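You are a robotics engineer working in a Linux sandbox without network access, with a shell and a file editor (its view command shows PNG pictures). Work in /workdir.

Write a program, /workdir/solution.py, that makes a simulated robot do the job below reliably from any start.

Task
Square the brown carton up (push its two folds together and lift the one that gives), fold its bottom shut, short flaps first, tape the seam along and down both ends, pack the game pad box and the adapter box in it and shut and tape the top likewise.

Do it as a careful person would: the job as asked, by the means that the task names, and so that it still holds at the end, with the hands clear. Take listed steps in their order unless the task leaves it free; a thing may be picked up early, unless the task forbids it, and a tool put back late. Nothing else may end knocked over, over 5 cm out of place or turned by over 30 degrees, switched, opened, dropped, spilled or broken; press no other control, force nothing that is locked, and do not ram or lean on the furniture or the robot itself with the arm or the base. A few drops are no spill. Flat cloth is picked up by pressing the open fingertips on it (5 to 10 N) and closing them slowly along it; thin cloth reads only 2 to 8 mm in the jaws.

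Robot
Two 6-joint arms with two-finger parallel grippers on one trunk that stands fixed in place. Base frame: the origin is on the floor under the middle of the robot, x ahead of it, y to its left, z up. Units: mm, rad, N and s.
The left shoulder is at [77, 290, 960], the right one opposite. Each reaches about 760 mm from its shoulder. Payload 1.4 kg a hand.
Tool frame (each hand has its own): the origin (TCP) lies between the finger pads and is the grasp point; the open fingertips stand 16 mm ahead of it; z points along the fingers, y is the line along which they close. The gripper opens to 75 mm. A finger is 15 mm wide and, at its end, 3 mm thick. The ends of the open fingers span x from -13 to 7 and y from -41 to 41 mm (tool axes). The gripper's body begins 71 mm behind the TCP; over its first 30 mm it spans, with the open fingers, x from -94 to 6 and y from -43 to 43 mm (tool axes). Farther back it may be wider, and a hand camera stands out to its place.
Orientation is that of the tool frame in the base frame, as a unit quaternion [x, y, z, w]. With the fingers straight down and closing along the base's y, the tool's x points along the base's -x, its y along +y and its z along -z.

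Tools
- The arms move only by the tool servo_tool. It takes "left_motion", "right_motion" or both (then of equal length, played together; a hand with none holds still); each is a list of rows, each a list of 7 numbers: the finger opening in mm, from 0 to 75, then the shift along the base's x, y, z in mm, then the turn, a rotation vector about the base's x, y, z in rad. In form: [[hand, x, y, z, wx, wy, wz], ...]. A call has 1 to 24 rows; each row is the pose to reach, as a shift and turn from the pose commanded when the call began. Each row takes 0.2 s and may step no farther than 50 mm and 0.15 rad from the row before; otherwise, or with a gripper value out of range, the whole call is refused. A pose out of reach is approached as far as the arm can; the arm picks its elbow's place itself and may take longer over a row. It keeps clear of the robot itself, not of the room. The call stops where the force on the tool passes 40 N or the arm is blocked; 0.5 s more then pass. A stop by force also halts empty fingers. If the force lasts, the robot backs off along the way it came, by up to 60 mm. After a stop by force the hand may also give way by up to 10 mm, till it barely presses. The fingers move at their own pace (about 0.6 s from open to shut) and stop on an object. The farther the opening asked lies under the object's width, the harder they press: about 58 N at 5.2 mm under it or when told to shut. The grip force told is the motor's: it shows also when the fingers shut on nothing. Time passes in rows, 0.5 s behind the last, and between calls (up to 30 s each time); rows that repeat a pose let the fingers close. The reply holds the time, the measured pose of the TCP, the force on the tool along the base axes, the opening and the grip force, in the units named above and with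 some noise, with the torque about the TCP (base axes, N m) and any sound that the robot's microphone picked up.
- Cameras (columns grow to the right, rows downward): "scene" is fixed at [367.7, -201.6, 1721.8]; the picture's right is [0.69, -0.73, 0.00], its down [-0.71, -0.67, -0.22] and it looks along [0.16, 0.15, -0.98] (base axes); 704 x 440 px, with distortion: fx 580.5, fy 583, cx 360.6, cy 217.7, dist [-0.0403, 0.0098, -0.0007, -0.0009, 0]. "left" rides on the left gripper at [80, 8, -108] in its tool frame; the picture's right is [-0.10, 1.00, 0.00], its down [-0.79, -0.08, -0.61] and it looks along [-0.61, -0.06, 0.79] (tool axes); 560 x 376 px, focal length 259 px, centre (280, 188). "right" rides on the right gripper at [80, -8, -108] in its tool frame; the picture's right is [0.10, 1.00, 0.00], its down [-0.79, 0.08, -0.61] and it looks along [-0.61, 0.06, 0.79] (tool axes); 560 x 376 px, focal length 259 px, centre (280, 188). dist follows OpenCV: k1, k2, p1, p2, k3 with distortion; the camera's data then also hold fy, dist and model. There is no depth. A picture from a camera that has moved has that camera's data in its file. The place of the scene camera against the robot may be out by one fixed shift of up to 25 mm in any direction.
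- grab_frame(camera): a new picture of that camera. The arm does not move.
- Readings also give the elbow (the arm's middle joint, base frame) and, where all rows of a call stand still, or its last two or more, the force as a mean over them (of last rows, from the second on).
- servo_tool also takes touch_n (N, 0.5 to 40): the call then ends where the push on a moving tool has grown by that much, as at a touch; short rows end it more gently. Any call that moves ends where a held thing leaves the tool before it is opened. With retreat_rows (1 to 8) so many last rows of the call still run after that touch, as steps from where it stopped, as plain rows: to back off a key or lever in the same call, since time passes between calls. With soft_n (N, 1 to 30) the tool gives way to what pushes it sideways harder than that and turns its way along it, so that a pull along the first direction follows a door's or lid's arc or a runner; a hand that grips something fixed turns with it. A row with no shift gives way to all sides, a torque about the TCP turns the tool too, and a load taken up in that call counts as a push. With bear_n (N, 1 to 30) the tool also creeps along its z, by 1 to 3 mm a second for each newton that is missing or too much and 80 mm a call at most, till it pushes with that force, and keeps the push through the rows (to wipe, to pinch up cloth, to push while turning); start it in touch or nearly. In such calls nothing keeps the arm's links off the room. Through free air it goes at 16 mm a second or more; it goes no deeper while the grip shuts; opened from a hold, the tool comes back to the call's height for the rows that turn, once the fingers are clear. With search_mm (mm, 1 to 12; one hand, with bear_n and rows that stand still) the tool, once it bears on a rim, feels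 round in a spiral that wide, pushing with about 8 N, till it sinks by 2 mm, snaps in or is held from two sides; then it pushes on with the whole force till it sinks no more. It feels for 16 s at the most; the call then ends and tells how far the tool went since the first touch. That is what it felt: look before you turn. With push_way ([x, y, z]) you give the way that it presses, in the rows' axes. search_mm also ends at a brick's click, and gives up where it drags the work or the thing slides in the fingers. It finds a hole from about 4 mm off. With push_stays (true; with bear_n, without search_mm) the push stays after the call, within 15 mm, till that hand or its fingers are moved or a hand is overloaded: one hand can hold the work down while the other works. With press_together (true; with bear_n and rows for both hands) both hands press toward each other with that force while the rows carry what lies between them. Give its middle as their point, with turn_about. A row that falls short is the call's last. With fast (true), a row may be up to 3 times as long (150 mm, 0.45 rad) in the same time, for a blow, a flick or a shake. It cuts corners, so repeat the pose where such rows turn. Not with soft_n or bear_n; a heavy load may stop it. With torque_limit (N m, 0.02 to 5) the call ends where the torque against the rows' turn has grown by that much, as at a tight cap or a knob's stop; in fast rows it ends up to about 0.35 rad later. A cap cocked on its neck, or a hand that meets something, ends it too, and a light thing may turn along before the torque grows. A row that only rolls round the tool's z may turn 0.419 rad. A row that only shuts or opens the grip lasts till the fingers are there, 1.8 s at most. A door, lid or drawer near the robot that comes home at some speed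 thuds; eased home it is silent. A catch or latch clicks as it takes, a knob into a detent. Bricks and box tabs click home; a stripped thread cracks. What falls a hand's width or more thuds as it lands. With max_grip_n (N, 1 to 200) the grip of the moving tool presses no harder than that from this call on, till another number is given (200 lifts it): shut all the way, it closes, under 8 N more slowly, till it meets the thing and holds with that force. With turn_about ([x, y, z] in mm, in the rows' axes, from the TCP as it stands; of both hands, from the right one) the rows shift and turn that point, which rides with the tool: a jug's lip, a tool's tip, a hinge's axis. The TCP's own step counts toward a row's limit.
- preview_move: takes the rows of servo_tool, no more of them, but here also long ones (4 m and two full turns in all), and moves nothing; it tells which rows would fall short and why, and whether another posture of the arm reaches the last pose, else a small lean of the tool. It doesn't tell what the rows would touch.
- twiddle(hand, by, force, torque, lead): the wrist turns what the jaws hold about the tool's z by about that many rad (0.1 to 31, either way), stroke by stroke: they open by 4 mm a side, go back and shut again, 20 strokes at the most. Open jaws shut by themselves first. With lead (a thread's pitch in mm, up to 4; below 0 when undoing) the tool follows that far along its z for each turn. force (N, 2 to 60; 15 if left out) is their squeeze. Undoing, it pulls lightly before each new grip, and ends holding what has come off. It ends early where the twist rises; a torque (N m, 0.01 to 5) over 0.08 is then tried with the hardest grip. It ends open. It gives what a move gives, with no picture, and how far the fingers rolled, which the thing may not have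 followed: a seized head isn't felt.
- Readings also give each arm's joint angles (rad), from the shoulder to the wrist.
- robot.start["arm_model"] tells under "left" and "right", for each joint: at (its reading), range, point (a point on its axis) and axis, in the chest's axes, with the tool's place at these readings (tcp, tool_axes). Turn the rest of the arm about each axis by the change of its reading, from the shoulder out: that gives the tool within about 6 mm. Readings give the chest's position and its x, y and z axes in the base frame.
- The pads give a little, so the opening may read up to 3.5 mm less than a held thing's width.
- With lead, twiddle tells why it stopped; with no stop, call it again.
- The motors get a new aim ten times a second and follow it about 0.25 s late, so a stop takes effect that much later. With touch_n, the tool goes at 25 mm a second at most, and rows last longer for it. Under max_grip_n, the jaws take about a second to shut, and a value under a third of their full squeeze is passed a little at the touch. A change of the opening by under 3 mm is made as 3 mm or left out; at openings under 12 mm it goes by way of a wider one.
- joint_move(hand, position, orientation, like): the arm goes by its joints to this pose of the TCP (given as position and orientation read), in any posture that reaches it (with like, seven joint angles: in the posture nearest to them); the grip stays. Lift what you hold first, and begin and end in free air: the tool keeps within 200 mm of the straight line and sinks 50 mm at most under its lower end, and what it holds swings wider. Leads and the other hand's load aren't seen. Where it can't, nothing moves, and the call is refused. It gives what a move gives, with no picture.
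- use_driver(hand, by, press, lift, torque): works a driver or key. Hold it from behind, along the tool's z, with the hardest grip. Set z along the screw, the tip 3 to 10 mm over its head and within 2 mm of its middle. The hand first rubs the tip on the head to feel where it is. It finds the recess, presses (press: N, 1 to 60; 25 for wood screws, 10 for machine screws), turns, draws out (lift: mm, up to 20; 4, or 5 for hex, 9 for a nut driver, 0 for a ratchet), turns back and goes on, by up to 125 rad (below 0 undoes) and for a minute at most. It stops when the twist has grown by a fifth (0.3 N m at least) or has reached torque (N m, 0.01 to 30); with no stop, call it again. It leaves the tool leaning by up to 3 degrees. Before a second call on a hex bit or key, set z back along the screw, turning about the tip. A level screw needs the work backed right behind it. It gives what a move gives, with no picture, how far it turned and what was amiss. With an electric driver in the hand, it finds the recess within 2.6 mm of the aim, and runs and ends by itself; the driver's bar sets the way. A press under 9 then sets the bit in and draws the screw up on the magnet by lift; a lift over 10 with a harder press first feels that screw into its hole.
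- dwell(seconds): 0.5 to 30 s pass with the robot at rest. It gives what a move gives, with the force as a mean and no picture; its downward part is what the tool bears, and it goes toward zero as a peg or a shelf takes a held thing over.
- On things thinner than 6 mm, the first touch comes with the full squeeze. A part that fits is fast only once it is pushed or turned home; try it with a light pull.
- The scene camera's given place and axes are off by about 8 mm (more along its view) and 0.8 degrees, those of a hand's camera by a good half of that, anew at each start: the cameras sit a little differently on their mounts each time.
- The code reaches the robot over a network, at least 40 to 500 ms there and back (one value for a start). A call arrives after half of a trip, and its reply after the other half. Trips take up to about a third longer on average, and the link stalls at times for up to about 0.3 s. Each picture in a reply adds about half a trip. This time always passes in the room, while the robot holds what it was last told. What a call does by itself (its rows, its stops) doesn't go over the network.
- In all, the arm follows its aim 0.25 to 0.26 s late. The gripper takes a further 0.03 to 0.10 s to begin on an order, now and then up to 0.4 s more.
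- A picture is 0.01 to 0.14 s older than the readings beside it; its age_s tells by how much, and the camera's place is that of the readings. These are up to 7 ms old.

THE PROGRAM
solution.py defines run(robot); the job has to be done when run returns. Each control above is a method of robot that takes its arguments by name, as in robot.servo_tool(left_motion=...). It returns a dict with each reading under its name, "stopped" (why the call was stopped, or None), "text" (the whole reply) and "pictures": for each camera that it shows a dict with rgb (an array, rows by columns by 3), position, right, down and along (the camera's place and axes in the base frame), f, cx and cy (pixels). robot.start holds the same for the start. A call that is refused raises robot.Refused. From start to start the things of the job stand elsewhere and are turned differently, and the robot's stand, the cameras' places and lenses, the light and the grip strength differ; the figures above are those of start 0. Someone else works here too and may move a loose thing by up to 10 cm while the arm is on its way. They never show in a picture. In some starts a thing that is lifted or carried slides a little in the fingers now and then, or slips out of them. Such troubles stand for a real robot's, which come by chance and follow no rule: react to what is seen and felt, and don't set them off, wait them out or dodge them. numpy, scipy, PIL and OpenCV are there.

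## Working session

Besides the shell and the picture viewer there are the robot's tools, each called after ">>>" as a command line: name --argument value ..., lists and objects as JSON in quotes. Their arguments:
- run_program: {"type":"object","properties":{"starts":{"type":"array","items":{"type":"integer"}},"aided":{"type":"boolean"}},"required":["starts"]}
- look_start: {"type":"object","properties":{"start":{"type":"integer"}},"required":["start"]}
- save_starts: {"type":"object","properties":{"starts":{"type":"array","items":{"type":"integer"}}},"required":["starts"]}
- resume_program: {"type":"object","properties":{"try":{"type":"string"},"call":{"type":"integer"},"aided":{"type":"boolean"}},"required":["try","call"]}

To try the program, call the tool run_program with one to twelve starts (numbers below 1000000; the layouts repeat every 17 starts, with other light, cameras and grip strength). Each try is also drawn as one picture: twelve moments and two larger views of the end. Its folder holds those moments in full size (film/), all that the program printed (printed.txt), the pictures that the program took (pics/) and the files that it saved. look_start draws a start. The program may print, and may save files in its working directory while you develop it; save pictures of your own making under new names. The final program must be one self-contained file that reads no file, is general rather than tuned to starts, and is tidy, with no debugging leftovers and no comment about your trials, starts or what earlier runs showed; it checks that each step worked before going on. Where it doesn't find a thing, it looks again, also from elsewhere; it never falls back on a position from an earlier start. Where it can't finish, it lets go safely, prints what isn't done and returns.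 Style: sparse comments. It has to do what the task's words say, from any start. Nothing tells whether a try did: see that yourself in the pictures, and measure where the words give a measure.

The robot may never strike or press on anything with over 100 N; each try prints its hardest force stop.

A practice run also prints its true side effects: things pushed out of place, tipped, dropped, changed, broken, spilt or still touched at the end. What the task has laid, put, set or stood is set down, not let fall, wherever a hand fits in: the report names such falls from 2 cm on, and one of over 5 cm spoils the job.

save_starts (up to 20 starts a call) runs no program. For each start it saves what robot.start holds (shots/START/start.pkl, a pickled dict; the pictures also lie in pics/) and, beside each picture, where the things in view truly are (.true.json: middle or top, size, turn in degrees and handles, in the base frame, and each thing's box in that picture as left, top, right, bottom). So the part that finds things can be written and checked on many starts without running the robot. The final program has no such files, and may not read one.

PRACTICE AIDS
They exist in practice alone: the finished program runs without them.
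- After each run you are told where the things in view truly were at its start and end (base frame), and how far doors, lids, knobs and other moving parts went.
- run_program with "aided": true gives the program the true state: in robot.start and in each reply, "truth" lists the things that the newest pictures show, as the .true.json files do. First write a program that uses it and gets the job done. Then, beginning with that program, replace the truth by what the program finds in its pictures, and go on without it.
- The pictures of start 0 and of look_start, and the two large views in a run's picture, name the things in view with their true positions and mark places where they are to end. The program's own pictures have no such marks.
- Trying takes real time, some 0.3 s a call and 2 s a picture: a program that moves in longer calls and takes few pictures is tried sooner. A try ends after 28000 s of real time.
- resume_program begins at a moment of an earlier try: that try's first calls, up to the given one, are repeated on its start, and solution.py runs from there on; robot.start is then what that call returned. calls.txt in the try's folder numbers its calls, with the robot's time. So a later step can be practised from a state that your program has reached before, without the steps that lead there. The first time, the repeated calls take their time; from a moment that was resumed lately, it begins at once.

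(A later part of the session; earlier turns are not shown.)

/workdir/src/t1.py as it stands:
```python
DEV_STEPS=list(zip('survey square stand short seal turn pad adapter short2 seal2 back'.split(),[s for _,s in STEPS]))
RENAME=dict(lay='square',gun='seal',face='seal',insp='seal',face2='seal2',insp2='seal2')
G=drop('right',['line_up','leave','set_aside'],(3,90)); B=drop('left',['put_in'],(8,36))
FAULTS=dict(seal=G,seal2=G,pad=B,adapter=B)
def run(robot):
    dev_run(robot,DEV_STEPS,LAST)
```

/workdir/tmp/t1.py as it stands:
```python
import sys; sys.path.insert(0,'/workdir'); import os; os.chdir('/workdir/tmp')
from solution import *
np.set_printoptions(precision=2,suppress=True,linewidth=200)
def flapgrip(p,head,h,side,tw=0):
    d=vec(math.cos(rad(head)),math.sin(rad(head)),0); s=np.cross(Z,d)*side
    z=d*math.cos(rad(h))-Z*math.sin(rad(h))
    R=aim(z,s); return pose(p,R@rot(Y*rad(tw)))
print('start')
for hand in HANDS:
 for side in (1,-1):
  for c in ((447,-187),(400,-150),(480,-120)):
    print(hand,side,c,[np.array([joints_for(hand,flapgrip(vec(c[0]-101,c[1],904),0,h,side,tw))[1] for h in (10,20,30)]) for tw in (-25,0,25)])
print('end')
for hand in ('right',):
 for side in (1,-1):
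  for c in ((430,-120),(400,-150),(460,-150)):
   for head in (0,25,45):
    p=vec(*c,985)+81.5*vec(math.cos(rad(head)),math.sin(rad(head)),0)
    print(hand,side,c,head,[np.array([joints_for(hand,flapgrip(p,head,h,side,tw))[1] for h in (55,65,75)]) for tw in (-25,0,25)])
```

```bash
cd /workdir; ls; wc -l prog/*.py src/dev.py src/t1.py
```

```text
D
F
L
T
__pycache__
devlib.py
dr
dry.py
ed
lg
mk
mk.sh
mklib.sh
p
pics
prog
runs
shots
show.py
solution.py
src
start0
tmp
tools_montage.py
w
   134 prog/1_geometry.py
   334 prog/2_arm.py
   165 prog/3_see.py
   245 prog/4_things.py
   247 prog/5_job.py
   267 prog/6_square.py
   174 prog/7_flaps.py
   307 prog/8_tape.py
   139 prog/9_pack.py
    64 prog/a_run.py
   114 src/dev.py
     6 src/t1.py
  2196 total
```

```bash
cd /workdir; cat prog/1_geometry.py prog/2_arm.py
```

```text
"""Squares up a flat carton, shuts and tapes its bottom, packs two boxes in it, and shuts and tapes its top."""
import math
from contextlib import suppress
from copy import copy
from functools import cache, partial
from itertools import product

import cv2
import numpy as np
from scipy.spatial.transform import Rotation

HANDS = ("left", "right")
SIDE = {"left": 1.0, "right": -1.0}
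OTHER = {"left": "right", "right": "left"}
SHOULDER = {h: np.array([60, 300 * SIDE[h], 960]) for h in HANDS}
X, Y, Z = np.eye(3)
TABLE_Z = 740.0
rad = math.radians


class Failed(Exception):
    pass


def require(condition, trouble):
    if not condition:
        raise Failed(trouble)


# ---------------------------------------------------------------- geometry

def vec(*a):
    return np.array(a, float)


def unit(v):
    v = np.asarray(v, float)
    return v / np.linalg.norm(v)


def sin(degrees):
    return math.sin(rad(degrees))


def cos(degrees):
    return math.cos(rad(degrees))


def rot(v):
    return cv2.Rodrigues(np.asarray(v, float))[0]


def spin(axis, degrees):
    return rot(axis * rad(degrees))


def rotvec(R):
    return Rotation.from_matrix(R).as_rotvec()


def pose(p=(0, 0, 0), R=np.eye(3)):
    T = np.eye(4)
    T[:3, :3], T[:3, 3] = R, p
    return T


def placed(x, y, yaw, z=TABLE_Z):
    return pose((x, y, z), spin(Z, yaw))


def inv(T):
    return pose(-T[:3, :3].T @ T[:3, 3], T[:3, :3].T)


def at(T, p):
    return np.asarray(p, float) @ T[:3, :3].T + T[:3, 3]


def shifted(T, d):
    return pose(T[:3, 3] + d, T[:3, :3])


def nudged(T, d):
    """T moved by three shifts and three turns in its own axes."""
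    return T @ pose(d[:3], rot(d[3:]))


def aim(z, x):
    """Tool axes with the fingers along z and the camera's side toward x."""
    z = unit(z)
    x = unit(np.asarray(x, float) - z * np.dot(x, z))
    return np.c_[x, np.cross(z, x), z]


def pointing(heading, pitch):
    """Tool axes with the fingers pitched down along a heading and the camera under them."""
    d = vec(cos(heading), sin(heading), 0)
    return aim(d * cos(pitch) - Z * sin(pitch), -d * sin(pitch) - Z * cos(pitch))


def blend(A, B, t):
    w = rotvec(B[:3, :3] @ A[:3, :3].T)
    return pose(A[:3, 3] + t * (B[:3, 3] - A[:3, 3]), rot(w * t) @ A[:3, :3])


def gap(A, B):
    turn = np.clip((np.sum(A[:3, :3] * B[:3, :3]) - 1) / 2, -1, 1)
    return np.linalg.norm(A[:3, 3] - B[:3, 3]), math.acos(turn)


def wrap(degrees, period=360):
    return (degrees + period / 2) % period - period / 2


CORNERS = np.array([(i, j, k) for i in (0, 1) for j in (0, 1) for k in (0, 1)], float)
EDGES = np.array([(a, b) for a in range(8) for b in range(a) if a ^ b in (1, 2, 4)])


def block(origin, *sides):
    return origin + CORNERS @ np.array(sides, float)


def span(low, high):
    return vec(*low) + CORNERS * (vec(*high) - vec(*low))


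def distances(points, blocks):
    """The signed distance from each point to the nearest block."""
    sides = blocks[:, [4, 2, 1]] - blocks[:, :1]
    size = np.linalg.norm(sides, axis=2)
    axes = (sides / size[..., None]).reshape(-1, 3)
    middle = (axes * np.repeat(blocks.mean(1), 3, 0)).sum(1)
    d = abs(points @ axes.T - middle).reshape(*points.shape[:-1], -1, 3) - size / 2
    return (np.linalg.norm(np.maximum(d, 0), axis=-1) + np.minimum(d.max(-1), 0)).min(-1)


# ---------------------------------------------------------------- arm model

UPPER, FORE, FORE_BEND, WRIST, TOOL = 264.0, 252.3, 0.2401, 74.0, vec(43.8, 0, 166.4)
LOW = vec(-2.583, -1.536, 0.47, -1.536, 0.035, -2.059)
HIGH = vec(3.019, 2.059, 3.054, 1.536, 3.107, 2.059)
GAIN = vec(80, 80, 80, 10, 10, 10)
FLEX = vec(0.002, 0.002, 0.002, 0.006, 0.01, 0.01)
GIVE = 1 / GAIN + FLEX
TIP = vec(-3, 0, 16)


def joints_for(hand, T):
    """The joint angles for a tool pose; beyond the arm's length the third goes on falling below its limit."""
    s, R = SIDE[hand], T[:3, :3]
    w = T[:3, 3] - R @ TOOL - SHOULDER[hand]
    yaw = math.atan2(w[1], w[0])
    out, side = vec(math.cos(yaw), math.sin(yaw), 0), vec(-math.sin(yaw), math.cos(yaw), 0)
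    pitch = math.atan2(R[:, 2] @ out, R[2, 2]) % (2 * math.pi)
    swing = math.asin(min(max(R[:, 2] @ side, -1), 1))
    r, h = w @ out - 20 - WRIST * math.sin(pitch), w[2] - WRIST * math.cos(pitch)
    c = (r * r + h * h - UPPER ** 2 - FORE ** 2) / (2 * UPPER * FORE)
    bend = math.acos(max(c, -1)) if c < 0.99 else 0.1415 - 3 * (c - 0.99)
    q2 = math.atan2(r, h) - math.atan2(FORE * math.sin(bend), UPPER + FORE * math.cos(bend))
    q3 = bend + FORE_BEND
    x0 = out * math.cos(pitch) - Z * math.sin(pitch)
    roll = math.atan2(-x0 @ R[:, 1], x0 @ R[:, 0])
    return vec(-s * yaw, q2, q3, pitch - q2 - q3, math.pi / 2 + s * swing, -s * roll)


def links_for(hand, q):
    """Shoulder, elbow, wrist and wrist centre, and the tool's pose, for one set of joint angles or many."""
    s = SIDE[hand]
    q = np.moveaxis(np.asarray(q, float), -1, 0)[..., None]
    out, side = X * np.cos(q[0]) - s * Y * np.sin(q[0]), s * X * np.sin(q[0]) + Y * np.cos(q[0])
    pitch, swing, roll = q[1] + q[2] + q[3], s * (q[4] - math.pi / 2), -s * q[5]
    points = [SHOULDER[hand] + 20 * out]
    for length, a in ((UPPER, q[1]), (FORE, q[1] + q[2] - FORE_BEND), (WRIST, pitch)):
        points.append(points[-1] + length * (out * np.sin(a) + Z * np.cos(a)))
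    ahead, x = out * np.sin(pitch) + Z * np.cos(pitch), out * np.cos(pitch) - Z * np.sin(pitch)
    y, z = side * np.cos(swing) - ahead * np.sin(swing), ahead * np.cos(swing) + side * np.sin(swing)
    T = np.zeros(out.shape[:-1] + (4, 4))
    T[..., :3, :3] = np.stack([x * np.cos(roll) + y * np.sin(roll), y * np.cos(roll) - x * np.sin(roll), z], -1)
    T[..., :3, 3], T[..., 3, 3] = points[-1] + T[..., :3, :3] @ TOOL, 1
    return np.stack(points, -2), T


def jacobian(hand, q, point=(0, 0, 0)):
    """How a point of the tool shifts (m) and how the tool turns with each joint."""
    T = links_for(hand, q + 1e-5 * np.eye(7, 6))[1]
    p = T[:, :3, :3] @ vec(*point) + T[:, :3, 3]
    turn = T[:6, :3, :3] @ T[6, :3, :3].T
    return np.c_[(p[:6] - p[6]) / 1000, turn[:, [2, 0, 1], [1, 2, 0]]].T / 1e-5


def sag(hand, q):
    """How far the arm's own weight bends it beyond its readings."""
    P, T = links_for(hand, q)
    out = vec(math.cos(q[0]), -SIDE[hand] * math.sin(q[0]), 0)
    reach = np.vstack([(P[:3] + P[1:]) / 2, at(T, (-35, 0, -105))]) @ out
    torque = [vec(12.2, 8.4, 4.5, 9.5)[j:] @ (reach[j:] - P[j] @ out) / 1000 for j in range(3)]
    wrist = -9.5 * jacobian(hand, q, (-35, 0, -105))[2, 4]
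    return vec(0, *torque, wrist, 0) * vec(0, 0.0021, 0.0006, 0.006, 0.011, 0)


def loaded(hand, T, *loads, torque=(0, 0, 0)):
    """The command under which the soft arm rests at T while it exerts these forces at these points of the tool."""
    q = joints_for(hand, T)
    wrench = np.r_[0, 0, 0, torque] + sum(np.r_[f, np.cross(T[:3, :3] @ p / 1000, f)] for f, p in loads)
    return links_for(hand, q + GIVE * (wrench @ jacobian(hand, q)))[1]


def tip_at(p, R):
    return pose(p - R @ TIP, R)


def backed(T, distance):
    return T @ pose((0, 0, -distance))


def leaned(hand, T, degrees):
    """T turned about the fingertips so that the wrist comes nearer to the shoulder."""
    tip = at(T, TIP)
    return tip_at(tip, spin(unit(np.cross(tip - SHOULDER[hand], Z)), degrees) @ T[:3, :3])


def hand_balls(hand, width):
    """Balls (x, y, z, radius) that wrap the hand, in the tool's axes."""
    balls = [(-3 - 26 * t, s * (width / 2 + 2 + 8 * t), 11 - 72 * t, 6 + 15 * t) for t in (0, 0.2, 0.45, 0.7, 1)
             for s in (-1, 1)]
    balls += [(x, y, -88, 19) for x in (-77, -44, -11) for y in (-27, 0, 27)]
    balls += [(-44, 0, -125, 38), (-44, 0, -166, 42), (18, 0, -128, 12), (50, 4 * SIDE[hand], -124, 12)]
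    return np.array(balls + [(87, 8 * SIDE[hand], -117, 21)])


ALONG_ARM = np.array([np.interp(np.r_[0.3:2.81:0.125], range(4), row) for row in np.eye(4)]).T


def arm_balls(hand, q, on_tool):
    """The middles and radii of balls that wrap the whole arm."""
    P, T = links_for(hand, q)
    tool = on_tool[:, :3] @ np.swapaxes(T[..., :3, :3], -1, -2) + T[..., None, :3, 3]
    return np.concatenate([ALONG_ARM @ P, tool], -2), np.r_[np.full(len(ALONG_ARM), 42.0), on_tool[:, 3]]


class Arm:
    """One arm. `now` and `aim` are true poses; `errors` hold what its readings and its camera's place are off by."""
    USUAL = np.r_[np.radians([0, -1.7, 0.5, 0, 0, 0]), 0, 0, -4, np.zeros(6)]
    SPREAD = np.r_[np.radians([0.8, 0.7, 0.8, 3, 2, 3]), 12, 10, 6, 4, 4, 8, np.radians([0.5, 0.5, 0.5])]

    def __init__(self, hand):
        self.hand, self.errors, self.grip = hand, self.USUAL.copy(), 75.0
        self.read = self.sent = self.width = None
        self.carry()

    def carry(self, thing=None):
        """Takes note of a load: its weight, its middle and balls that wrap it, in the tool's axes."""
        self.held, self.weight, self.middle, self.load = thing, 0.0, np.zeros(3), np.zeros((0, 4))
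        if thing:
            T, balls = inv(thing.grip), thing.balls()
            self.weight, self.middle = thing.WEIGHT, at(T, thing.MIDDLE)
            self.load = np.c_[at(T, balls[:, :3]), balls[:, 3]]

    def bearing(self, q):
        """The joint torques that hold the load up."""
        return self.weight * jacobian(self.hand, q, self.middle)[2] if self.weight else 0.0

    def posture(self, bent=True):
        q = joints_for(self.hand, self.read)
        return q + sag(self.hand, q) - bent * FLEX * self.torque()

    def torque(self):
        return (joints_for(self.hand, self.sent) - joints_for(self.hand, self.read)) * GAIN

    def true(self, q, errors=None):
        errors = self.errors if errors is None else errors
        return shifted(links_for(self.hand, q + errors[:6])[1], errors[6:9])

    @property
    def now(self):
        return self.true(self.posture())

    @property
    def aim(self):
        q = joints_for(self.hand, self.sent)
        return self.true(q + sag(self.hand, q) - GIVE * self.bearing(q - GIVE * self.bearing(q)))

    @property
    def tip(self):
        return at(self.now, TIP)

    def motor_angles(self, T):
        q = joints_for(self.hand, shifted(T, -self.errors[6:9])) - self.errors[:6]
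        return q - sag(self.hand, q) + GIVE * self.bearing(q)

    def margin(self, *poses):
        """The least room (rad) that any joint has left at these poses."""
        q = np.array([self.motor_angles(T) for T in poses])
        return min((q - LOW).min(), (HIGH - q).min())

    def command(self, T):
        return links_for(self.hand, np.clip(self.motor_angles(T), LOW + 0.01, HIGH - 0.01))[1]

    def exerted(self, point=TIP):
        """The force that the hand exerts at this point of the tool, judged by how far the joints lag."""
        q, trust = joints_for(self.hand, self.now), vec(1, 1, 1, 4, 4, 4)
        lever = jacobian(self.hand, q, point)[:3].T
        return np.linalg.lstsq(lever * trust[:, None], (self.torque() - self.bearing(q)) * trust, rcond=None)[0]

    def balls(self, q, width=None):
        width = max(self.grip, self.width) if width is None else width
        return arm_balls(self.hand, q, np.vstack([hand_balls(self.hand, width), self.load]))


# ---------------------------------------------------------------- motion

BODY = np.array([span((-400, -450, 797), (162, 450, 860)), span((-400, -100, 0), (-10, 100, 1700)),
                 span((10, -350, 800), (110, -250, 990)), span((10, 250, 800), (110, 350, 990))])


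class Arms:
    def __init__(self, robot):
        self.robot, self.heard, self.chance = robot, [], np.random.default_rng(0)
        self.left, self.right = Arm("left"), Arm("right")
        self.take(robot.start)
        self.let_be()

    def __getitem__(self, hand):
        return getattr(self, hand)

    def let_be(self):
        for h in HANDS:
            self[h].sent = self[h].read

    def take(self, reply):
        for line in reply.get("text", "").split("\n"):
            if line.startswith("heard:"):
                self.heard += line[6:].replace(",", " ").split()
        for h in HANDS:
            if h + "_position" in reply:
                self[h].read = pose(reply[h + "_position"], Rotation.from_quat(reply[h + "_orientation"]).as_matrix())
                self[h].width = reply[h + "_grip_width"]
        return reply

    def wait(self, seconds):
        self.take(self.robot.dwell(seconds=seconds))

    def play(self, tracks, grip=None, **options):
        """Runs through lists of poses, one a row."""
        for h, track in tracks.items():
            require(self[h].margin(*track) > -0.12, f"the {h} hand does not reach that far")
        for h, width in (grip or {}).items():
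            self[h].grip = width
        n = max(map(len, tracks.values()))
        tracks = {h: [self[h].command(T) for T in t + t[-1:] * (n - len(t))] for h, t in tracks.items()}
        tracks = split_long_rows({h: [self[h].sent] + t for h, t in tracks.items()})
        for i in range(0, max(map(len, tracks.values())), 24):
            rows = {}
            for h, track in tracks.items():
                A = self[h].sent
                rows[h + "_motion"] = [
                    np.r_[self[h].grip, T[:3, 3] - A[:3, 3], rotvec(T[:3, :3] @ A[:3, :3].T)].tolist()
                    for T in track[i:i + 24]]
            reply = self.take(self.robot.servo_tool(**rows, **options))
            stopped = reply["stopped"] or ("out of reach" if "out of reach" in reply["text"] else None)
            if stopped:
                self.let_be()
                raise Failed(f"the move was stopped ({stopped})")
            for h, track in tracks.items():
                self[h].sent = track[i:i + 24][-1]

    def go(self, step=15.0, turn=0.08, rest=0, grip=None, options=None, **ways):
        """Moves each hand straight through its poses; the hands keep in step."""
        ways = {h: [self[h].aim] + (w if isinstance(w, list) else [w]) for h, w in ways.items()}
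        legs = max(map(len, ways.values()))
        ways = {h: w + w[-1:] * (legs - len(w)) for h, w in ways.items()}
        tracks = {h: [] for h in ways}
        for k in range(1, legs):
            n = max(1, math.ceil(max(max(d / step, a / turn) for d, a in (gap(*w[k - 1:k + 1]) for w in ways.values()))))
            for h, w in ways.items():
                tracks[h] += [blend(w[k - 1], w[k], (i + 1) / n) for i in range(n)]
        self.play({h: t + t[-1:] * rest for h, t in tracks.items()}, grip, **(options or {}))

    def fingers(self, rest=3, options=None, **widths):
        self.play({h: [self[h].aim] * rest for h in widths}, widths, **(options or {}))

    def miss(self, **goals):
        return max(np.linalg.norm(self[h].tip - at(T, TIP)) for h, T in goals.items())

    def settle(self, **goals):
        """Takes up what the joints' friction leaves between the hands and their goals."""
        for _ in range(3):
            if self.miss(**goals) < 2:
                break
            rest = {h: joints_for(h, T) - joints_for(h, self[h].now) for h, T in goals.items()}
            self.play({h: [links_for(h, joints_for(h, self[h].aim) + np.clip(0.9 * d, -0.04, 0.04))[1]] * 2
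                       for h, d in rest.items()})

    def room(self, hand, q, blocks, width=None):
        """For each posture, how far the arm stays from these blocks and how near it may come to the other arm."""
        middles, radii = self[hand].balls(q, width)
        other = self[OTHER[hand]]
        far, sizes = other.balls(joints_for(other.hand, other.now))
        apart = np.linalg.norm(middles[..., None, :] - far, axis=-1) - sizes - radii[:, None]
        body = distances(middles[..., 12:, :], BODY) - radii[12:]
        own = np.linalg.norm(middles[..., 21:, None, :] - middles[..., None, :5, :], axis=-1).min(-1) - radii[21:] - 32
        return np.stack([(distances(middles, blocks) - radii).min(-1), apart.min((-1, -2)) - 30,
                         np.minimum(body.min(-1), own.min(-1)) - 8], -1)

    def ease(self, hand, poses, blocks, width):
        """What the joints have left (rad) at these poses, or less where the arm comes near the blocks or the body."""
        q, motors = (np.array([angles(T) for T in poses]) for angles in (partial(joints_for, hand), self[hand].motor_angles))
        room = min(self.room(hand, q, blocks, width)[:, 0].min(), self.room(hand, motors, BODY, width)[:, 2].min())
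        return min((motors - LOW).min(), (HIGH - motors).min(), room / 150)

    def route(self, hand, goal, blocks, width):
        """A way through joint space that keeps clear of the blocks and of the robot, or None."""
        a, b = joints_for(hand, self[hand].aim), joints_for(hand, goal)
        ends = self.room(hand, np.array([a, b]), blocks, width)
        low, high = np.minimum(np.minimum(a, b), LOW + 0.12), np.maximum(np.maximum(a, b), HIGH - 0.12)
        best, shortest = None, np.inf
        for attempt in range(900):
            if best is not None and (attempt == 1 or attempt > 250):
                break
            share = np.sort(self.chance.uniform(0, 1, (min(attempt, 1 + attempt % 3), 1)), 0)
            noise = self.chance.normal(0, 1, (len(share), 6)) * vec(1, 1, 1, 1.5, 1.5, 1) * self.chance.uniform(0.03, 0.5)
            stops = np.vstack([a, np.clip(a + share * (b - a) + noise - vec(0, 1, 0, 0, 0, 0) * abs(noise[:, 1:2]),
                                          low, high), b])
            length = np.r_[0, np.cumsum(np.linalg.norm(np.diff(stops, axis=0) * (500, 500, 400, 280, 200, 110), axis=1))]
            if length[-1] >= shortest:
                continue
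            along = np.linspace(0, length[-1], int(length[-1] / 18) + 3)
            q = np.array([np.interp(along, length, column) for column in stops.T]).T
            gain = 0.15 if attempt < 300 else 0.04
            need = np.minimum(np.minimum(ends[0] + gain * along[:, None], ends[1] + gain * along[::-1, None]) - 1, 25)
            if all((self.room(hand, q[k::4], blocks, width) >= need[k::4]).all() for k in (1, 0, 2, 3)[:len(q)]):
                best, shortest = q, length[-1]
        return best

    def travel(self, blocks, grip=None, speed=1.0, **goals):
        """Brings the hands to their goals through free air, one after the other."""
        waiting, grip = list(goals), grip or {}
        for _ in range(4 * len(goals)):
            h = waiting.pop(0)
            width = max(self[h].width, grip.get(h, 0))
            way = self.route(h, goals[h], blocks, width)
            try:
                if way is None:
                    waiting.append(h)
                else:
                    self.play({h: evenly(links_for(h, way)[1], 42 * speed, 0.13 * speed)}, {h: grip.get(h, self[h].grip)})
            except self.robot.Refused:
                waiting.append(h)
            if not waiting:
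                return
        raise Failed(f"no free way for the {waiting[0]} hand")


def evenly(poses, step, turn):
    """Rows of even length along a list of poses."""
    along = np.cumsum([0] + [max(d / step, a / turn, 1e-6) for d, a in map(gap, poses, poses[1:])])
    places = np.interp(np.linspace(0, along[-1], math.ceil(along[-1]) + 1)[1:], along, range(len(poses)))
    return [blend(poses[int(t)], poses[min(int(t) + 1, len(poses) - 1)], t % 1) for t in places]


def split_long_rows(tracks):
    """The rows after the first of each track, with rows put in where a step is longer than the robot takes."""
    rows = {h: [] for h in tracks}
    for k in range(1, max(map(len, tracks.values()))):
        n = max(1, math.ceil(max(max(d / 48, a / 0.145) for d, a in (gap(*t[k - 1:k + 1]) for t in tracks.values()))))
        for h, t in tracks.items():
            rows[h] += [blend(t[k - 1], t[k], (i + 1) / n) for i in range(n)]
    return rows
```

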